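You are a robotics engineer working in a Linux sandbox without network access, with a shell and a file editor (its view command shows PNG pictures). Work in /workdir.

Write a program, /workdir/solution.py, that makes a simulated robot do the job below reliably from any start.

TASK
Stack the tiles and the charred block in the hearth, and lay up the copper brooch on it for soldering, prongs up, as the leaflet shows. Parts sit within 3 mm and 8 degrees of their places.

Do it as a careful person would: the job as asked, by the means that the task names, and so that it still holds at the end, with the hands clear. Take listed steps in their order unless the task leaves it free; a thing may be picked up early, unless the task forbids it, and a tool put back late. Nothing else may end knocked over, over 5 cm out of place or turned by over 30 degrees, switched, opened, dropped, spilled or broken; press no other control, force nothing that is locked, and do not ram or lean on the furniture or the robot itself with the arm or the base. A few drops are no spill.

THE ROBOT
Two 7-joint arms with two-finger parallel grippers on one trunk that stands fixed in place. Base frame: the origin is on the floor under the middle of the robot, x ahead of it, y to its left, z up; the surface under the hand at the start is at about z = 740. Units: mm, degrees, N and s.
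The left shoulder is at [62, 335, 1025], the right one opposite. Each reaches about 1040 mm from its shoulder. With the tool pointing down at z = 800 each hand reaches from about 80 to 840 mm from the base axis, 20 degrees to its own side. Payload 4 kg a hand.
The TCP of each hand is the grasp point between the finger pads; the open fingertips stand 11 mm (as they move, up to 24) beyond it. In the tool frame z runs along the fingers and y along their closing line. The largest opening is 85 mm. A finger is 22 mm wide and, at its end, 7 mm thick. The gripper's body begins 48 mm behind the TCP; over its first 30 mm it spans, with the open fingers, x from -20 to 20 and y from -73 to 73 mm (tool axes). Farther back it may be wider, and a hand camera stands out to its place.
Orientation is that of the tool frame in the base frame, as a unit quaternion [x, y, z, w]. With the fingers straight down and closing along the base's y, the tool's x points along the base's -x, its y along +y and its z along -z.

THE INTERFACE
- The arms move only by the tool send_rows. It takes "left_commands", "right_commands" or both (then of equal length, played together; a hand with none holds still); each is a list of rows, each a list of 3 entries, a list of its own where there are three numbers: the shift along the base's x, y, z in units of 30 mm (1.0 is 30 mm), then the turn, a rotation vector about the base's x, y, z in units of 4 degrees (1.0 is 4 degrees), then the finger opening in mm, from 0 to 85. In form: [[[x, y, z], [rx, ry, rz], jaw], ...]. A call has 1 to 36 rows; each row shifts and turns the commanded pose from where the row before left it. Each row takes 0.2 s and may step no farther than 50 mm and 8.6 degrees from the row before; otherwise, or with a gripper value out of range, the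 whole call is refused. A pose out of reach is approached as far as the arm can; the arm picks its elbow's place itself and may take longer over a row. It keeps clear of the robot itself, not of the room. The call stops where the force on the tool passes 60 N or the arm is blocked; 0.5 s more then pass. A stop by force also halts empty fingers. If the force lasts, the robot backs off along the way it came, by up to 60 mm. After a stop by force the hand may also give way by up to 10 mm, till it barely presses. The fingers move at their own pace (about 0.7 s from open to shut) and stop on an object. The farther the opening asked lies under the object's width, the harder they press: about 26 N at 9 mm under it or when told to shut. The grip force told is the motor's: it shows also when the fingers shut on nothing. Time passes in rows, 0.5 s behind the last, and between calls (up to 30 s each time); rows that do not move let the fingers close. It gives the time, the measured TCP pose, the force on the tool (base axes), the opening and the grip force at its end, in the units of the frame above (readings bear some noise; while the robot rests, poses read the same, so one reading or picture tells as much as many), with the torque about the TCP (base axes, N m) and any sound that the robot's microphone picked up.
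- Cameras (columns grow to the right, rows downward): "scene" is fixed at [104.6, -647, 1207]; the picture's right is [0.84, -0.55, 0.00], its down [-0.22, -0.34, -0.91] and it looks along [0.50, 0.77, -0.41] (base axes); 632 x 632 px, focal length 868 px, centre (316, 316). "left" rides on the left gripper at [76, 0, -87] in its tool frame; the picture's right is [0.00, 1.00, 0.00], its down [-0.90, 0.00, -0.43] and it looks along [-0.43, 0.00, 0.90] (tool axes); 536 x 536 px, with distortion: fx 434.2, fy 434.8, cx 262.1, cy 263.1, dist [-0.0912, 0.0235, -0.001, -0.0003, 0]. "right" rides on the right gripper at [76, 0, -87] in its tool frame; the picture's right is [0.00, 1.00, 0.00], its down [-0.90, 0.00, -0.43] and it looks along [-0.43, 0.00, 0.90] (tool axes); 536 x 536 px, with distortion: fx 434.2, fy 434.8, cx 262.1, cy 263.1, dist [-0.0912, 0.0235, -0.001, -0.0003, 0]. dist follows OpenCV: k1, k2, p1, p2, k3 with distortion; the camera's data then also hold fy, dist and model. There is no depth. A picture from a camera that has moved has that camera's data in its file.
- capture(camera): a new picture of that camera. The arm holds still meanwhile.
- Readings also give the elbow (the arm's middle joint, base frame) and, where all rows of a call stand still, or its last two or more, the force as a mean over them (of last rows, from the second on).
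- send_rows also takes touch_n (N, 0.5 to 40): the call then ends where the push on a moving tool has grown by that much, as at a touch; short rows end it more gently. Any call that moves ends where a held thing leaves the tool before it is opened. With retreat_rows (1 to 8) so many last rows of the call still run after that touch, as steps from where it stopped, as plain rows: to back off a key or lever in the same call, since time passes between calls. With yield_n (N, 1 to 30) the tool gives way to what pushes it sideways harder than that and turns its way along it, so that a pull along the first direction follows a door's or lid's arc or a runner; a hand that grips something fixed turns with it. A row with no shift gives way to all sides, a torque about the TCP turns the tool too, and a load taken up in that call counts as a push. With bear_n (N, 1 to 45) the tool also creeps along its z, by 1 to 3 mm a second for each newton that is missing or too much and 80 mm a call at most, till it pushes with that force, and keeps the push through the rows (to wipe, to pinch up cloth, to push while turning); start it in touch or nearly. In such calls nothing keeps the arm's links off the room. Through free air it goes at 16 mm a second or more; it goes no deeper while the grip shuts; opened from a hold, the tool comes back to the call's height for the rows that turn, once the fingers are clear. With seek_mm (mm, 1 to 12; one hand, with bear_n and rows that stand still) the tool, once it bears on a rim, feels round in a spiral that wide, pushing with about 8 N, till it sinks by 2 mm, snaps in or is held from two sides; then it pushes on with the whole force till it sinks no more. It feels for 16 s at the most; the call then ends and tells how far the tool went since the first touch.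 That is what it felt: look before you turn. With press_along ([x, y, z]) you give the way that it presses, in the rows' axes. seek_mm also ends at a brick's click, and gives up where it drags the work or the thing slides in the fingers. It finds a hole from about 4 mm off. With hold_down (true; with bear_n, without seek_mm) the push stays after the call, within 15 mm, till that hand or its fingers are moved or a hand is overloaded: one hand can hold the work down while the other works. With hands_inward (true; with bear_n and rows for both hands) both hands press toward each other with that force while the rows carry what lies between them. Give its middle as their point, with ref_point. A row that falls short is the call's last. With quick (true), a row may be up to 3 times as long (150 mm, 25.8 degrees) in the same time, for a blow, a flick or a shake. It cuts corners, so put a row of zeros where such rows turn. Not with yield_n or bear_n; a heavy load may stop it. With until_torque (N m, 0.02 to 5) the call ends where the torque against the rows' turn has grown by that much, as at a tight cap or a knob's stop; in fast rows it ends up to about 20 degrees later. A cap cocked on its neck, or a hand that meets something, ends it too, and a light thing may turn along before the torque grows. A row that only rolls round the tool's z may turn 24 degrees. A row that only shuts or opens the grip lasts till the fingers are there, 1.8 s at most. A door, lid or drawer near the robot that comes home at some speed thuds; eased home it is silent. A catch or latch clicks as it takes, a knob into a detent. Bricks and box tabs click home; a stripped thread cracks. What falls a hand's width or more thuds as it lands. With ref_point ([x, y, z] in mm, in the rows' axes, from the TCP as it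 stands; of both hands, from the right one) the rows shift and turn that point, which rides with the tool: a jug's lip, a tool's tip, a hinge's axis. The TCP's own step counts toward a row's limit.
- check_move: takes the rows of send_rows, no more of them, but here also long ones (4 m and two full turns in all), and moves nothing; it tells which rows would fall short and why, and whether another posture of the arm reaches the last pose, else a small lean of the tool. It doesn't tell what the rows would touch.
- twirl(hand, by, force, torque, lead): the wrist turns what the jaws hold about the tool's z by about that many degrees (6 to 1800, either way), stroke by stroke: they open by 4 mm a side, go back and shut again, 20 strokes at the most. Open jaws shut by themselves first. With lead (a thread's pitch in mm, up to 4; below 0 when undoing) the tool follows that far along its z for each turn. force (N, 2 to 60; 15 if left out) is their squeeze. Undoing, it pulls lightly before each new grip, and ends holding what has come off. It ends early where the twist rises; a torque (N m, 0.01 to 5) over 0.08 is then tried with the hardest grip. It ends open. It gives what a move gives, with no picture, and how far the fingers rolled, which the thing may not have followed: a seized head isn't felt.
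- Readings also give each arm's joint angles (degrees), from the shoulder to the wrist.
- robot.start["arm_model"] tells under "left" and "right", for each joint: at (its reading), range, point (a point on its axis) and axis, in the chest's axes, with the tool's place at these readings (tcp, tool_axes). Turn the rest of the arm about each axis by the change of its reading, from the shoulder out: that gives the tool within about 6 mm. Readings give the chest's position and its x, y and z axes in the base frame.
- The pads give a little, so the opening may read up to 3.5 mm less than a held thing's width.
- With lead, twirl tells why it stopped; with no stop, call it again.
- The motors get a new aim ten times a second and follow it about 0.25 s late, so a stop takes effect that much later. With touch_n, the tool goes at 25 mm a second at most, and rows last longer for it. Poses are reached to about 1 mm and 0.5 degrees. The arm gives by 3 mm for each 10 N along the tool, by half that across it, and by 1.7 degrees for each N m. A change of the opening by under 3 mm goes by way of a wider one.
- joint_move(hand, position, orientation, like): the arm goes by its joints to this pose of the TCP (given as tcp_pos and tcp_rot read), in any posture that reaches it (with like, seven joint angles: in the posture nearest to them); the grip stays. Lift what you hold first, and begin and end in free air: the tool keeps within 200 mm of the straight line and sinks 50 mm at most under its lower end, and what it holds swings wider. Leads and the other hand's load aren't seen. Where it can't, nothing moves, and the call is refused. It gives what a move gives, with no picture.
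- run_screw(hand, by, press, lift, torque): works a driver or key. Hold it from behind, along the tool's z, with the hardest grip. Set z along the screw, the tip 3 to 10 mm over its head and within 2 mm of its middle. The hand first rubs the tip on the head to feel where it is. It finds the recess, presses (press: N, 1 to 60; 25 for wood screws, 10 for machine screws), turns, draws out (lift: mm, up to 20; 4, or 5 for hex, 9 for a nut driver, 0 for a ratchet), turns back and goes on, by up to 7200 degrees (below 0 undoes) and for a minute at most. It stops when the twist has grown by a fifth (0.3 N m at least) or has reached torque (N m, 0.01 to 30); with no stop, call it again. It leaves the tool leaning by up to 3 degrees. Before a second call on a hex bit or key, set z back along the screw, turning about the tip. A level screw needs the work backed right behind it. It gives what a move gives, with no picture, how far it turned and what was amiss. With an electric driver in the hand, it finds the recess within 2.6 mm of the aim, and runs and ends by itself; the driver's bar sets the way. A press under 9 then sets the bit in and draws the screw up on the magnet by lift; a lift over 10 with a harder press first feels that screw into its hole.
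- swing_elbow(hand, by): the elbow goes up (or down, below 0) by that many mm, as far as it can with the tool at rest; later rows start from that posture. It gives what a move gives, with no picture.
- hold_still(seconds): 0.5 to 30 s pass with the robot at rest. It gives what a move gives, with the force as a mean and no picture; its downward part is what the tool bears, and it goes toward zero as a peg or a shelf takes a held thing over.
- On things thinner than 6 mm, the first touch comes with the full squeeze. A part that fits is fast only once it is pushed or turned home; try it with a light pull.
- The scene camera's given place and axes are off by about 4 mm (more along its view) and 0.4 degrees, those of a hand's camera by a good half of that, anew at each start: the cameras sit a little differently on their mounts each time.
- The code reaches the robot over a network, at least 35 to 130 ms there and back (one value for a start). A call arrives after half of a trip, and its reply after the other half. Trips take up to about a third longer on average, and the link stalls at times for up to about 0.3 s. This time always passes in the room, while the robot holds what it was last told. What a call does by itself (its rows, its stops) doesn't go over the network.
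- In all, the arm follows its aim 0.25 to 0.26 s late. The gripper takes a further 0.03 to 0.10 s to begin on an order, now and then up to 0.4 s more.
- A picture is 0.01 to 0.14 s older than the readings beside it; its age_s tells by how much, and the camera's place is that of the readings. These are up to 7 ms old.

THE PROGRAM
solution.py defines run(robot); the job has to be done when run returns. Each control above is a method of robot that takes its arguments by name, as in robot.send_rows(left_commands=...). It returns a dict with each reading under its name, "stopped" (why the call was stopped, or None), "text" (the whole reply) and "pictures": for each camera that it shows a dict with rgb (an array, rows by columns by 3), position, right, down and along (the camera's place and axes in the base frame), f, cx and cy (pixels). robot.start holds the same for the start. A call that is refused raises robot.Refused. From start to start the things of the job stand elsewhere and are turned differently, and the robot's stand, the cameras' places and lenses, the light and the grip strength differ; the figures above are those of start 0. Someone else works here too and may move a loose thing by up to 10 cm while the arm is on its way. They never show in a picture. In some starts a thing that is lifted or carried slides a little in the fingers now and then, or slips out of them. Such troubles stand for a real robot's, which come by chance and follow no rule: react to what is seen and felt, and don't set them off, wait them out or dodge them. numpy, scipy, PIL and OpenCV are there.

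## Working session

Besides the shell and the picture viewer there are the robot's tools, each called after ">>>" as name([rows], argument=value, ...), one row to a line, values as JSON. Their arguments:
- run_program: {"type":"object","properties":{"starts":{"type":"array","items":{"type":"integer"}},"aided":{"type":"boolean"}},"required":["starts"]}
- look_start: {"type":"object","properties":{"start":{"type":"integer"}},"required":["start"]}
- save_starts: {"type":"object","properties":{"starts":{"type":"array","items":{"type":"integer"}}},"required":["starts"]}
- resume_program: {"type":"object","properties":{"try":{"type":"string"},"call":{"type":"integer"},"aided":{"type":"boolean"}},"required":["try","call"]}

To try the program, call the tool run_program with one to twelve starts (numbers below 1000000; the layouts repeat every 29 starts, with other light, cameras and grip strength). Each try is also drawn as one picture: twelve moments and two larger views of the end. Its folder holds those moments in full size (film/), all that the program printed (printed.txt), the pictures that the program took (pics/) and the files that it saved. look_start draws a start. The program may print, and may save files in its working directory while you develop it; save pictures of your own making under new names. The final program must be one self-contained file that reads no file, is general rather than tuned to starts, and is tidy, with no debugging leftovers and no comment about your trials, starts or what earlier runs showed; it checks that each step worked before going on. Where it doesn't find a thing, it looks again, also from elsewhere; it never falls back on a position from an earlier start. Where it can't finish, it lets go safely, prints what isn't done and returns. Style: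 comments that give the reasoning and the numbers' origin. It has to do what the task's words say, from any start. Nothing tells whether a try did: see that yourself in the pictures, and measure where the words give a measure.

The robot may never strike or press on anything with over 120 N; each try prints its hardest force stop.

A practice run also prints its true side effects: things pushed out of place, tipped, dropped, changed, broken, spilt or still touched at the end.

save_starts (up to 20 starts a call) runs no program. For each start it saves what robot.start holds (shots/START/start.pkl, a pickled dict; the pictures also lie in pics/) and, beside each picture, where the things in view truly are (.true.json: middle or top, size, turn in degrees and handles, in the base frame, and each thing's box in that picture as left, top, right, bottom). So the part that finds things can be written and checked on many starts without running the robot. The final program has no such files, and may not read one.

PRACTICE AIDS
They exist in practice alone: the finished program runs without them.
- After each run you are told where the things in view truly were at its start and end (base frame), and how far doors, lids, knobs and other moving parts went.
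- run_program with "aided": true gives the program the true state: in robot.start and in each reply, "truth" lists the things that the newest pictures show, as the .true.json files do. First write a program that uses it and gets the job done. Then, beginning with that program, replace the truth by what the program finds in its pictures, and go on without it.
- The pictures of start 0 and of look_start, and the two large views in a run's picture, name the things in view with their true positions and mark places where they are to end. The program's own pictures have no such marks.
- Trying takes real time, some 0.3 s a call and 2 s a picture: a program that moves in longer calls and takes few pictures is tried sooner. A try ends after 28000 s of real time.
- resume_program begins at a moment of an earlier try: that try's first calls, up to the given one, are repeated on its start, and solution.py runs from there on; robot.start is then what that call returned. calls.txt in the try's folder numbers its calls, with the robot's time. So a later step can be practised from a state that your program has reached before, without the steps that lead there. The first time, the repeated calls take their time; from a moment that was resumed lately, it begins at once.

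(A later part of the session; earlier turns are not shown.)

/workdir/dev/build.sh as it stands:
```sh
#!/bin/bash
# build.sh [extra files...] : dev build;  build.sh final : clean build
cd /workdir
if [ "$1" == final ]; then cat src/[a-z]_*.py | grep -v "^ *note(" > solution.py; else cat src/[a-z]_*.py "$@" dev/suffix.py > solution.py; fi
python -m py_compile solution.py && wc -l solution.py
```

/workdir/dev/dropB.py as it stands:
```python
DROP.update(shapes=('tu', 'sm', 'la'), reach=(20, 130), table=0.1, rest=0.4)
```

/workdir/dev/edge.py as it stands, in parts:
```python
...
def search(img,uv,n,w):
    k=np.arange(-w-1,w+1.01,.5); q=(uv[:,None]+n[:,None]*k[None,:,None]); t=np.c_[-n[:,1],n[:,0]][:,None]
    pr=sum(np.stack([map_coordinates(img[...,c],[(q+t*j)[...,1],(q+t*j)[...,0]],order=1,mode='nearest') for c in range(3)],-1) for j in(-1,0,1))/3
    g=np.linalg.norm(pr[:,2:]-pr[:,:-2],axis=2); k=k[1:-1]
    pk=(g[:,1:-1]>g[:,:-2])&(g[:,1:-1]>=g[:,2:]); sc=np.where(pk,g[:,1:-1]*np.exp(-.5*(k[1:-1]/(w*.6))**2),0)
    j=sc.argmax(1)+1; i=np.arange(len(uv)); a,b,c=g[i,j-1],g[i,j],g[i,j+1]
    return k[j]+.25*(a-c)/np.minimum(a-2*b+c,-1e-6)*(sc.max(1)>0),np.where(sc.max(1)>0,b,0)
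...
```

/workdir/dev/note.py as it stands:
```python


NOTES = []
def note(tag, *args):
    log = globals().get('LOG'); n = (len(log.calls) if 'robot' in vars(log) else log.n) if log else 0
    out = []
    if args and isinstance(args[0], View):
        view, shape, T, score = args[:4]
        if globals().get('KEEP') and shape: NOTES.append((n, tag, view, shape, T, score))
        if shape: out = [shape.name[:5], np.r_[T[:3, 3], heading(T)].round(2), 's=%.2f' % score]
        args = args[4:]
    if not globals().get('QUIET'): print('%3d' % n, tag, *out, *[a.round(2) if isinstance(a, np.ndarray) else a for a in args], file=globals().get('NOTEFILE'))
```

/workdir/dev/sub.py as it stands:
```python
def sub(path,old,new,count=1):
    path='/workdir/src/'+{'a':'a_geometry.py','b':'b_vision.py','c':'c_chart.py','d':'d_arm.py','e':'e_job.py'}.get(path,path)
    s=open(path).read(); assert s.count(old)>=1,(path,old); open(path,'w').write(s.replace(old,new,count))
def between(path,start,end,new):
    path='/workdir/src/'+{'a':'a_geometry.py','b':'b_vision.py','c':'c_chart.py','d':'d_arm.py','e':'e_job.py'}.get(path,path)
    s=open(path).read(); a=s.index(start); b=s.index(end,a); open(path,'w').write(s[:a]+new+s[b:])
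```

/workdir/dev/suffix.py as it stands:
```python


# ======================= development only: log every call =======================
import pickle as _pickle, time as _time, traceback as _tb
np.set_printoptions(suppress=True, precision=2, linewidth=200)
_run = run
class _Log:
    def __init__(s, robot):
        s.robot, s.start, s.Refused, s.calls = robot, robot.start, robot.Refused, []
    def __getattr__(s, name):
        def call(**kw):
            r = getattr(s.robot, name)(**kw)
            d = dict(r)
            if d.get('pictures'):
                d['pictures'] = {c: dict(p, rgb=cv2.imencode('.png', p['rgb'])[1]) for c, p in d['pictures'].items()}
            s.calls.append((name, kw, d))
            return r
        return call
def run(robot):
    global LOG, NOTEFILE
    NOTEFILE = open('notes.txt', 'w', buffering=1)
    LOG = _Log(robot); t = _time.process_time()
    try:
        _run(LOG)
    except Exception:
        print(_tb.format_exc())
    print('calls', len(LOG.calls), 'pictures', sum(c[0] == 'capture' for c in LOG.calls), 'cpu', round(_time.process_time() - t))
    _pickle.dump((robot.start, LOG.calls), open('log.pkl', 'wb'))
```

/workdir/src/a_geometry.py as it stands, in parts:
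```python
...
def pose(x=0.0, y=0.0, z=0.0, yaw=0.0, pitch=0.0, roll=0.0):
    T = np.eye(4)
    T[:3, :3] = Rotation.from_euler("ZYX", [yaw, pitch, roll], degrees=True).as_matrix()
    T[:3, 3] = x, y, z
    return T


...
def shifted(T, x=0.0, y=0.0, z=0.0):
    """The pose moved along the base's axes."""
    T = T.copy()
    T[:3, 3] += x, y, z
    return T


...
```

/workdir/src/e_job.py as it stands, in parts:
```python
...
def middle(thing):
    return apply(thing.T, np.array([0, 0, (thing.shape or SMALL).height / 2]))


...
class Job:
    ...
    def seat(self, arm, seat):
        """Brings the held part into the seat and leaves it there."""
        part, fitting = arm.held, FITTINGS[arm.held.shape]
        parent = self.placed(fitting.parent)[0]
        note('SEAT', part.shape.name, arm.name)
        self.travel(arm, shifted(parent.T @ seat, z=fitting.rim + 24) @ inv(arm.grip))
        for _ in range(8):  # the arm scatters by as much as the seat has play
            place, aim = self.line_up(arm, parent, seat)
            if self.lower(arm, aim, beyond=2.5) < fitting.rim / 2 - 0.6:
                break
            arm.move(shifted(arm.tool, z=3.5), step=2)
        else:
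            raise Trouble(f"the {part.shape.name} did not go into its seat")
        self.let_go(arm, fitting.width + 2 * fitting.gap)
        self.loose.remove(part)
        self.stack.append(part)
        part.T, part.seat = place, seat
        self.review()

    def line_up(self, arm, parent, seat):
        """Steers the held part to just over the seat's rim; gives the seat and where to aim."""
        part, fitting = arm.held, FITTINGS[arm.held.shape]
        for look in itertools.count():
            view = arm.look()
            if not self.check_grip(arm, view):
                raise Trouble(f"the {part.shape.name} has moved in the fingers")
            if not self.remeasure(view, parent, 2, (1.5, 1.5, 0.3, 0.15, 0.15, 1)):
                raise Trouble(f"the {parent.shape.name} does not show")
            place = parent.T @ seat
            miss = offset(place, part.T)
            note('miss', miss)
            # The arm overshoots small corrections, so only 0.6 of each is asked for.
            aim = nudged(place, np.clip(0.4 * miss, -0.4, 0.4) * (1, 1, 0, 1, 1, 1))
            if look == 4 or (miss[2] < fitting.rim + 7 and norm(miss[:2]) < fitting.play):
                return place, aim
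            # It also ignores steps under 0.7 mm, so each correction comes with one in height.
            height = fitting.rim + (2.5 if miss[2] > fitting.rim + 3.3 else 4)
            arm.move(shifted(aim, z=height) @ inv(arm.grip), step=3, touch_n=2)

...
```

```bash
cd /workdir && cat > dev/seats.py <<'E'
import glob,re,sys,collections,numpy as np
np.set_printoptions(suppress=True,precision=2,linewidth=200)
cnt=collections.defaultdict(list); ev=collections.defaultdict(list)
for f in sorted(sum((glob.glob(f'/workdir/runs/{a}*/notes.txt') for a in sys.argv[1:]),[])):
    cur=None
    for l in open(f):
        w=l.split()
        if len(w)<2: continue
        if w[1]=='SEAT': cur=[w[2],[],f.split('/')[3],w[0]]
        elif cur and w[1]=='lowered': cur[1].append([float(x) for x in re.search(r'\[(.*?)\]',l)[1].split()])
        elif cur and w[1] in('REVIEW','TROUBLE'):
            if cur[1]:
                cnt[cur[0]].append(len(cur[1])+(100 if w[1]=='TROUBLE' else 0))
                for k,e in enumerate(cur[1]): ev[cur[0]].append(e+[k==len(cur[1])-1 and w[1]=='REVIEW'])
                if len(cur[1])>=5: print(cur[2],cur[3],cur[0],np.array(cur[1])[:,:3].T.tolist(),np.array(cur[1])[:,5])
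            cur=None
for k,v in cnt.items():
    e=np.array(ev[k]); ok=e[:,6]>0; r=np.hypot(e[:,0],e[:,1])
    print(k,sorted(collections.Counter(v).items()),'| ok z',np.percentile(e[ok,2],[0,50,100]),'miss z',np.percentile(e[~ok,2],[0,50,100]) if (~ok).any() else '','| P(ok) by r',[('%d/%d'%(ok[(r>=a)&(r<b)].sum(),((r>=a)&(r<b)).sum())) for a,b in((0,.3),(.3,.5),(.5,.7),(.7,1),(1,9))],'mean ok',e[ok,:2].mean(0),'miss',e[~ok,:2].mean(0) if (~ok).any() else '')
E
python dev/seats.py 016 017 018 019 02
```

```text
019_start46 328 small [[-0.03, 0.44, 0.18, -0.21, -0.58, 0.28, 0.31, -0.87], [-0.15, 0.08, 0.5, -0.09, -0.06, 0.02, -0.93, 0.16], [2.75, 2.53, 2.8, 2.04, 2.68, 2.57, 2.32, 1.77]] [-0.22  0.19  0.13 -0.11 -0.13 -0.09 -0.2   0.02]
019_start56 124 block [[0.65, 0.57, 1.56, 0.6, 0.4, -0.41, 0.15, -1.72], [-0.5, -1.1, -0.26, 0.54, -0.42, 0.87, -1.03, -0.23], [9.23, 8.81, 9.38, 8.63, 7.43, 8.04, 4.96, 0.74]] [-0.01 -0.01  0.05  0.09 -0.17 -0.17 -0.02 -0.02]
022_start40 96 block [[0.13, -0.93, 0.44, 0.42, 0.24, 0.13], [1.18, 1.1, -0.13, -0.68, -0.06, -0.16], [4.19, 8.43, 9.02, 4.87, 4.02, 1.72]] [ 0.32  0.09 -0.42  0.09  0.15  0.04]
tile [(1, 18), (2, 6), (4, 1)] | ok z [-0.93  0.22  1.34] miss z [1.56 4.43 5.23] | P(ok) by r ['1/1', '4/4', '8/11', '8/11', '4/7'] mean ok [-0.14  0.2 ] miss [ 0.21 -0.12]
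block [(1, 4), (2, 4), (3, 2), (6, 1), (8, 1)] | ok z [0.04 1.39 2.6 ] miss z [4.02 8.7  9.38] | P(ok) by r ['3/5', '1/2', '2/5', '0/6', '6/14'] mean ok [-0.51 -0.08] miss [ 0.37 -0.13]
back [(1, 11)] | ok z [0.1  0.56 2.36] miss z  | P(ok) by r ['1/1', '3/3', '3/3', '2/2', '2/2'] mean ok [-0.14 -0.16] miss 
tube [(1, 36), (2, 6), (3, 2)] | ok z [-1.12 -0.56  1.15] miss z [1.63 2.65 3.48] | P(ok) by r ['10/10', '5/7', '8/10', '12/16', '9/11'] mean ok [ 0.03 -0.23] miss [-0.6  -0.09]
small [(1, 40), (2, 4), (3, 1), (4, 1), (108, 1)] | ok z [-1.8  -0.8   0.67] miss z [1.77 2.59 3.61] | P(ok) by r ['9/12', '15/16', '11/15', '9/13', '2/7'] mean ok [0.08 0.05] miss [-0.47 -0.1 ]
large [(1, 10), (2, 1)] | ok z [-1.68 -1.22 -0.21] miss z [5.31 5.31 5.31] | P(ok) by r ['0/0', '4/4', '2/2', '3/3', '2/3'] mean ok [ 0.13 -0.25] miss [0.99 0.4 ]
```

```bash
cd /workdir && cat > /tmp/e1.py <<'E'
exec(open('/workdir/dev/sub.py').read())
sub('e','''        for _ in range(8):  # the arm scatters by as much as the seat has play
            place, aim = self.line_up(arm, parent, seat)
''','''        for misses in range(10):  # the arm scatters by as much as the seat has play
            # After two misses the measuring may be at fault too, so the aim goes round the middle.
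            aside = fitting.play * (misses > 1) * pose(yaw=137 * misses)[:3, 0]
            aim = self.line_up(arm, parent, shifted(seat, *aside))
''')
sub('e','''        part.T, part.seat = place, seat
''','''        part.T, part.seat = parent.T @ seat, seat
''')
sub('e','gives the seat and where to aim."""','gives where to aim it."""')
sub('e','''                return place, aim
''','''                return aim
''')
E
python /tmp/e1.py; rm -f runs/00*/log.pkl; dev/build.sh dev/note.py dev/drop.py dev/dropB.py
```

```text
1703 solution.py
```

>>> run_program(starts=[31,36,42,47])

```text
start 31: the program ran to its end; ended at 494 s after 223 calls; force stops 0; side effects: none; picture: runs/023_start31/film.png
truly, at the start (base frame, mm): clay hearth tile middle [460.0, 118.0, 747.0], turned -151.0 degrees; clay hearth tile middle [766.0, 248.0, 747.0], turned 170.0 degrees; pinned charred block middle [712.0, 408.0, 755.0], turned 168.0 degrees; brooch back plate middle [522.0, -200.0, 745.0], turned 95.0 degrees; round tube setting middle [777.0, 48.0, 747.0], turned -86.0 degrees; small prong setting middle [554.0, 134.0, 749.0], turned 37.0 degrees; round tube setting middle [520.0, 8.0, 747.0], turned 145.0 degrees; small prong setting middle [721.0, -277.0, 749.0], turned 165.0 degrees; round tube setting middle [723.0, -141.0, 747.0], turned -75.0 degrees; small prong setting middle [585.0, -122.0, 749.0], turned 132.0 degrees; round tube setting middle [758.0, 96.0, 747.0], turned 8.0 degrees; small prong setting middle [737.0, -51.0, 749.0], turned 80.0 degrees; large prong setting middle [648.0, -129.0, 753.0], turned -20.0 degrees; link plate middle [570.0, -295.0, 744.0], turned -96.0 degrees; long pendant plate middle [612.0, -384.0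, 745.0], turned -86.0 degrees; link plate middle [655.0, -286.0, 744.0], turned -85.0 degrees
truly, at the end (base frame, mm): clay hearth tile middle [660.0, 87.0, 751.0], turned -90.0 degrees; clay hearth tile middle [771.0, 292.0, 747.0], turned 169.0 degrees; pinned charred block middle [712.0, 408.0, 755.0], turned 168.0 degrees; brooch back plate middle [522.0, -200.0, 745.0], turned 95.0 degrees; round tube setting middle [777.0, 48.0, 747.0], turned -86.0 degrees; small prong setting middle [554.0, 134.0, 749.0], turned 37.0 degrees; round tube setting middle [520.0, 8.0, 747.0], turned 145.0 degrees; small prong setting middle [721.0, -277.0, 749.0], turned 165.0 degrees; small prong setting middle [585.0, -122.0, 749.0], turned 132.0 degrees; round tube setting middle [758.0, 96.0, 747.0], turned 8.0 degrees; small prong setting middle [737.0, -51.0, 749.0], turned 80.0 degrees; large prong setting middle [648.0, -129.0, 753.0], turned -20.0 degrees; flux tin middle [950.0, 480.0, 760.0], turned -90.0 degrees; brooch leaflet middle [918.0, 129.0, 873.0], turned -89.0 degrees; link plate middle [570.0, -295.0, 744.0], turned -96.0 degrees; long pendant plate middle [612.0, -384.0, 745.0], turned -86.0 degrees
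Looking again, since no tile was found within reach.
Looking again, since no tile was found within reach.
Looking again, since the tile is no longer where it was.
Looking again, since no tile was found within reach.
Looking again, since no tile was found within reach.
Not done: tile, block, back plate, tube setting, tube setting, tube setting, tube setting, small prong setting, small prong setting, small prong setting, small prong setting, large prong setting
calls 223 pictures 74 cpu 175

start 36: the program ran to its end; ended at 1537 s after 943 calls; force stops 0; side effects: none; picture: runs/023_start36/film.png
truly, at the start (base frame, mm): clay hearth tile middle [493.0, 261.0, 747.0], turned 109.0 degrees; clay hearth tile middle [551.0, 435.0, 747.0], turned 30.0 degrees; pinned charred block middle [681.0, 312.0, 755.0], turned -64.0 degrees; brooch back plate middle [731.0, -82.0, 745.0], turned -162.0 degrees; round tube setting middle [693.0, 17.0, 747.0], turned -63.0 degrees; small prong setting middle [658.0, -281.0, 749.0], turned 48.0 degrees; round tube setting middle [575.0, -82.0, 747.0], turned 36.0 degrees; small prong setting middle [507.0, -66.0, 749.0], turned -65.0 degrees; round tube setting middle [692.0, -241.0, 747.0], turned 10.0 degrees; small prong setting middle [740.0, 135.0, 749.0], turned 152.0 degrees; round tube setting middle [507.0, 17.0, 747.0], turned -51.0 degrees; small prong setting middle [698.0, -284.0, 749.0], turned -108.0 degrees; large prong setting middle [589.0, -166.0, 753.0], turned -117.0 degrees; link plate middle [520.0, -345.0, 744.0], turned -96.0 degrees; link plate middle [605.0, -336.0, 744.0], turned -85.0 degrees; long pendant plate middle [562.0, -434.0, 745.0], turned -86.0 degrees
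truly, at the end (base frame, mm): clay hearth tile middle [610.0, 103.0, 751.0], turned 90.0 degrees; clay hearth tile middle [610.0, 37.0, 751.0], turned -90.0 degrees; pinned charred block middle [611.0, 70.0, 774.0], turned -90.0 degrees; brooch back plate middle [612.0, 71.0, 788.0], turned -90.0 degrees; round tube setting middle [623.0, 43.0, 792.0], turned -91.0 degrees; small prong setting middle [583.0, 83.0, 793.0], turned -113.0 degrees; round tube setting middle [640.0, 83.0, 792.0], turned 11.0 degrees; small prong setting middle [599.0, 43.0, 793.0], turned -112.0 degrees; round tube setting middle [600.0, 100.0, 792.0], turned -77.0 degrees; small prong setting middle [640.0, 59.0, 793.0], turned 68.0 degrees; round tube setting middle [583.0, 59.0, 792.0], turned -132.0 degrees; small prong setting middle [483.0, 57.0, 749.0], turned -23.0 degrees; large prong setting middle [589.0, -166.0, 753.0], turned -117.0 degrees; brooch leaflet middle [895.0, 63.0, 873.0], turned -90.0 degrees; link plate middle [520.0, -345.0, 744.0], turned -96.0 degrees; long pendant plate middle [562.0, -434.0, 745.0], turned -86.0 degrees
Looking again, since the left hand was stopped in row 8 (left hand): the held thing left the tool.
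Looking again, since test drop.
Looking again, since test drop.
Looking again, since test drop.
Looking again, since test drop.
Looking again, since test drop.
Looking again, since test drop.
Looking again, since test drop.
Looking again, since the small prong setting does not sit in its place.
Looking again, since the fingers shut to 3.3 mm on the small prong setting.
Looking again, since the small prong setting did not go into its seat.
Looking again, since the fingers shut to 2.9 mm on the small prong setting.
Not done: small prong setting, small prong setting, large prong setting
calls 943 pictures 335 cpu 295

start 42: the program ran to its end; ended at 1439 s after 793 calls; force stops 0; side effects: none; picture: runs/023_start42/film.png
truly, at the start (base frame, mm): clay hearth tile middle [590.0, 395.0, 747.0], turned 160.0 degrees; clay hearth tile middle [773.0, 336.0, 747.0], turned -21.0 degrees; pinned charred block middle [761.0, 499.0, 755.0], turned -36.0 degrees; brooch back plate middle [500.0, 169.0, 745.0], turned -180.0 degrees; round tube setting middle [770.0, 104.0, 747.0], turned -63.0 degrees; small prong setting middle [799.0, 248.0, 749.0], turned 162.0 degrees; round tube setting middle [413.0, 23.0, 747.0], turned 129.0 degrees; small prong setting middle [697.0, 321.0, 749.0], turned -34.0 degrees; round tube setting middle [593.0, 38.0, 747.0], turned -95.0 degrees; small prong setting middle [691.0, -26.0, 749.0], turned -68.0 degrees; round tube setting middle [733.0, 46.0, 747.0], turned 176.0 degrees; small prong setting middle [671.0, -106.0, 749.0], turned 66.0 degrees; large prong setting middle [623.0, -137.0, 753.0], turned 3.0 degrees; link plate middle [570.0, -245.0, 744.0], turned -96.0 degrees; link plate middle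 [655.0, -236.0, 744.0], turned -85.0 degrees; long pendant plate middle [612.0, -334.0, 745.0], turned -86.0 degrees
truly, at the end (base frame, mm): clay hearth tile middle [660.0, 136.0, 751.0], turned -90.0 degrees; clay hearth tile middle [659.0, 202.0, 751.0], turned -90.0 degrees; pinned charred block middle [661.0, 170.0, 774.0], turned -90.0 degrees; brooch back plate middle [661.0, 169.0, 788.0], turned 89.0 degrees; round tube setting middle [672.0, 141.0, 792.0], turned 84.0 degrees; small prong setting middle [780.0, 152.0, 749.0], turned 163.0 degrees; round tube setting middle [650.0, 199.0, 792.0], turned -35.0 degrees; small prong setting middle [697.0, 321.0, 749.0], turned -34.0 degrees; round tube setting middle [632.0, 159.0, 792.0], turned -88.0 degrees; small prong setting middle [691.0, -26.0, 749.0], turned -68.0 degrees; round tube setting middle [725.0, 96.0, 750.0], turned -120.0 degrees; small prong setting middle [671.0, -106.0, 749.0], turned 66.0 degrees; large prong setting middle [623.0, -137.0, 753.0], turned 3.0 degrees; link plate middle [655.0, -236.0, 744.0], turned -85.0 degrees; link plate middle [570.0, -245.0, 744.0], turned -96.0 degrees; long pendant plate middle [612.0, -334.0, 745.0], turned -86.0 degrees
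Looking again, since test drop.
Looking again, since test drop.
Looking again, since no hold fitted the tube setting.
Looking again, since the fingers shut to 0.1 mm on the tube setting.
Looking again, since test drop.
Looking again, since no tube setting was found within reach.
Looking again, since no tube setting was found within reach.
Looking again, since no tube setting was found within reach.
Looking again, since no tube setting was found within reach.
Looking again, since no tube setting was found within reach.
Not done: tube setting, small prong setting, small prong setting, small prong setting, small prong setting, large prong setting
calls 793 pictures 252 cpu 288

start 47: the program ran to its end; ended at 1145 s after 627 calls; force stops 0; side effects: none; picture: runs/023_start47/film.png
truly, at the start (base frame, mm): clay hearth tile middle [599.0, 560.0, 747.0], turned -5.0 degrees; clay hearth tile middle [443.0, 268.0, 747.0], turned 35.0 degrees; pinned charred block middle [661.0, 378.0, 755.0], turned 49.0 degrees; brooch back plate middle [875.0, -66.0, 745.0], turned 174.0 degrees; round tube setting middle [665.0, -22.0, 747.0], turned 70.0 degrees; small prong setting middle [501.0, 44.0, 749.0], turned -66.0 degrees; round tube setting middle [547.0, -10.0, 747.0], turned -119.0 degrees; small prong setting middle [738.0, -201.0, 749.0], turned -30.0 degrees; round tube setting middle [439.0, -201.0, 747.0], turned -54.0 degrees; small prong setting middle [737.0, 88.0, 749.0], turned 39.0 degrees; round tube setting middle [384.0, -86.0, 747.0], turned 7.0 degrees; small prong setting middle [589.0, -80.0, 749.0], turned -63.0 degrees; large prong setting middle [628.0, -70.0, 753.0], turned -132.0 degrees; link plate middle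 [520.0, -245.0, 744.0], turned -96.0 degrees; link plate middle [605.0, -236.0, 744.0], turned -85.0 degrees; long pendant plate middle [562.0, -334.0, 745.0], turned -86.0 degrees
truly, at the end (base frame, mm): clay hearth tile middle [609.0, 137.0, 751.0], turned 90.0 degrees; clay hearth tile middle [610.0, 203.0, 751.0], turned 90.0 degrees; pinned charred block middle [610.0, 170.0, 774.0], turned 90.0 degrees; brooch back plate middle [610.0, 170.0, 788.0], turned -90.0 degrees; round tube setting middle [621.0, 141.0, 792.0], turned 77.0 degrees; small prong setting middle [501.0, 44.0, 749.0], turned -66.0 degrees; round tube setting middle [282.0, 144.0, 747.0], turned 171.0 degrees; small prong setting middle [738.0, -201.0, 749.0], turned -30.0 degrees; round tube setting middle [597.0, 199.0, 792.0], turned -94.0 degrees; small prong setting middle [737.0, 88.0, 749.0], turned 39.0 degrees; round tube setting middle [581.0, 158.0, 792.0], turned -13.0 degrees; small prong setting middle [589.0, -80.0, 749.0], turned -63.0 degrees; large prong setting middle [573.0, -20.0, 753.0], turned -132.0 degrees; left end plate middle [745.0, -279.0, 745.0], turned -87.0 degrees; right end plate middle [675.0, -307.0, 745.0], turned -93.0 degrees; link plate middle [605.0, -236.0, 744.0], turned -85.0 degrees
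Looking again, since test drop.
Looking again, since test drop.
Looking again, since test drop.
Looking again, since no tube setting was found within reach.
Looking again, since no tube setting was found within reach.
Looking again, since no tube setting was found within reach.
Looking again, since no tube setting was found within reach.
Looking again, since no tube setting was found within reach.
Not done: tube setting, small prong setting, small prong setting, small prong setting, small prong setting, large prong setting
calls 627 pictures 216 cpu 210
```

```bash
cd /workdir && wc -l src/*.py && cat dev/build.sh && cat dev/brief.sh && ls runs | tail -8 && dev/brief.sh 023_start31 | cut -c1-220 | head -80
```

```text
  283 src/a_geometry.py
  168 src/b_vision.py
  150 src/c_chart.py
  166 src/d_arm.py
  845 src/e_job.py
 1612 total
#!/bin/bash
# build.sh [extra files...] : dev build;  build.sh final : clean build
cd /workdir
if [ "$1" == final ]; then cat src/[a-z]_*.py | grep -v "^ *note(" > solution.py; else cat src/[a-z]_*.py "$@" dev/suffix.py > solution.py; fi
python -m py_compile solution.py && wc -l solution.py
#!/bin/bash
grep -v "calib\|remeas\| grip \|miss\|at depth\|closed\|lowered\|elbow\|wall\|REVIEW 1" runs/$1/notes.txt | sed -E "s/\[\('(tub|sma|lar|til|blo|bac)'.*\)\]//; s/(survey [0-9]+ [0-9]+).*/\1/; s/ setting//; s/ prong//; s/  +/ /g" | cut -c1-${2:-170}
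019_start56
020_start15
021_start15
022_start40
023_start31
023_start36
023_start42
023_start47
 19 survey 14 13
 51 REVIEW 0
 57 identify tile [764.97 246.34 740.54 87.66] s=0.40 1 
 61 identify tile [764.76 246.45 740.54 87.97] s=0.40 2 
 67 identify tile [765.64 248.31 740.48 85.63] s=0.40 3 
 69 identify tile [460.57 117.37 740.47 119.23] s=1.01 1 
 69 PICK tile left [460.57 117.37] 0 lean 0 0
 75 SEAT tile left
 87 TROUBLE no tile was found within reach
112 survey 13 12
115 identify tile [764.65 247.43 740.52 85.43] s=0.51 1 
118 identify tile [764.59 248.92 740.55 85.27] s=0.52 2 
121 identify tile [764.86 247.4 740.5 85.24] s=0.47 3 
121 TROUBLE no tile was found within reach
147 survey 12 12
150 identify tile [765.87 247.98 740.42 80.08] s=1.04 1 
150 PICK tile left [765.87 247.98] 0 lean 0 0
153 TROUBLE the tile is no longer where it was
159 stray tile [764.95 228.19 740.52 70.56] s=0.23 [76.22 61.57]
179 survey 12 12
182 identify tile [769.91 289.72 740.52 85.57] s=0.38 1 
184 identify tile [769.98 291.2 740.5 85.39] s=0.34 2 
187 identify tile [770.08 291.41 740.48 85.43] s=0.38 3 
187 TROUBLE no tile was found within reach
193 stray tile [764.95 228.19 740.52 70.56] s=0.23 [76.22 61.57]
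213 survey 13 12
216 identify tile [770.16 292.57 740.53 84.69] s=0.44 1 
218 identify tile [769.91 291.33 740.49 85.91] s=0.33 2 
221 identify tile [767.7 292.66 740.55 85.82] s=0.35 3 
221 TROUBLE no tile was found within reach
```

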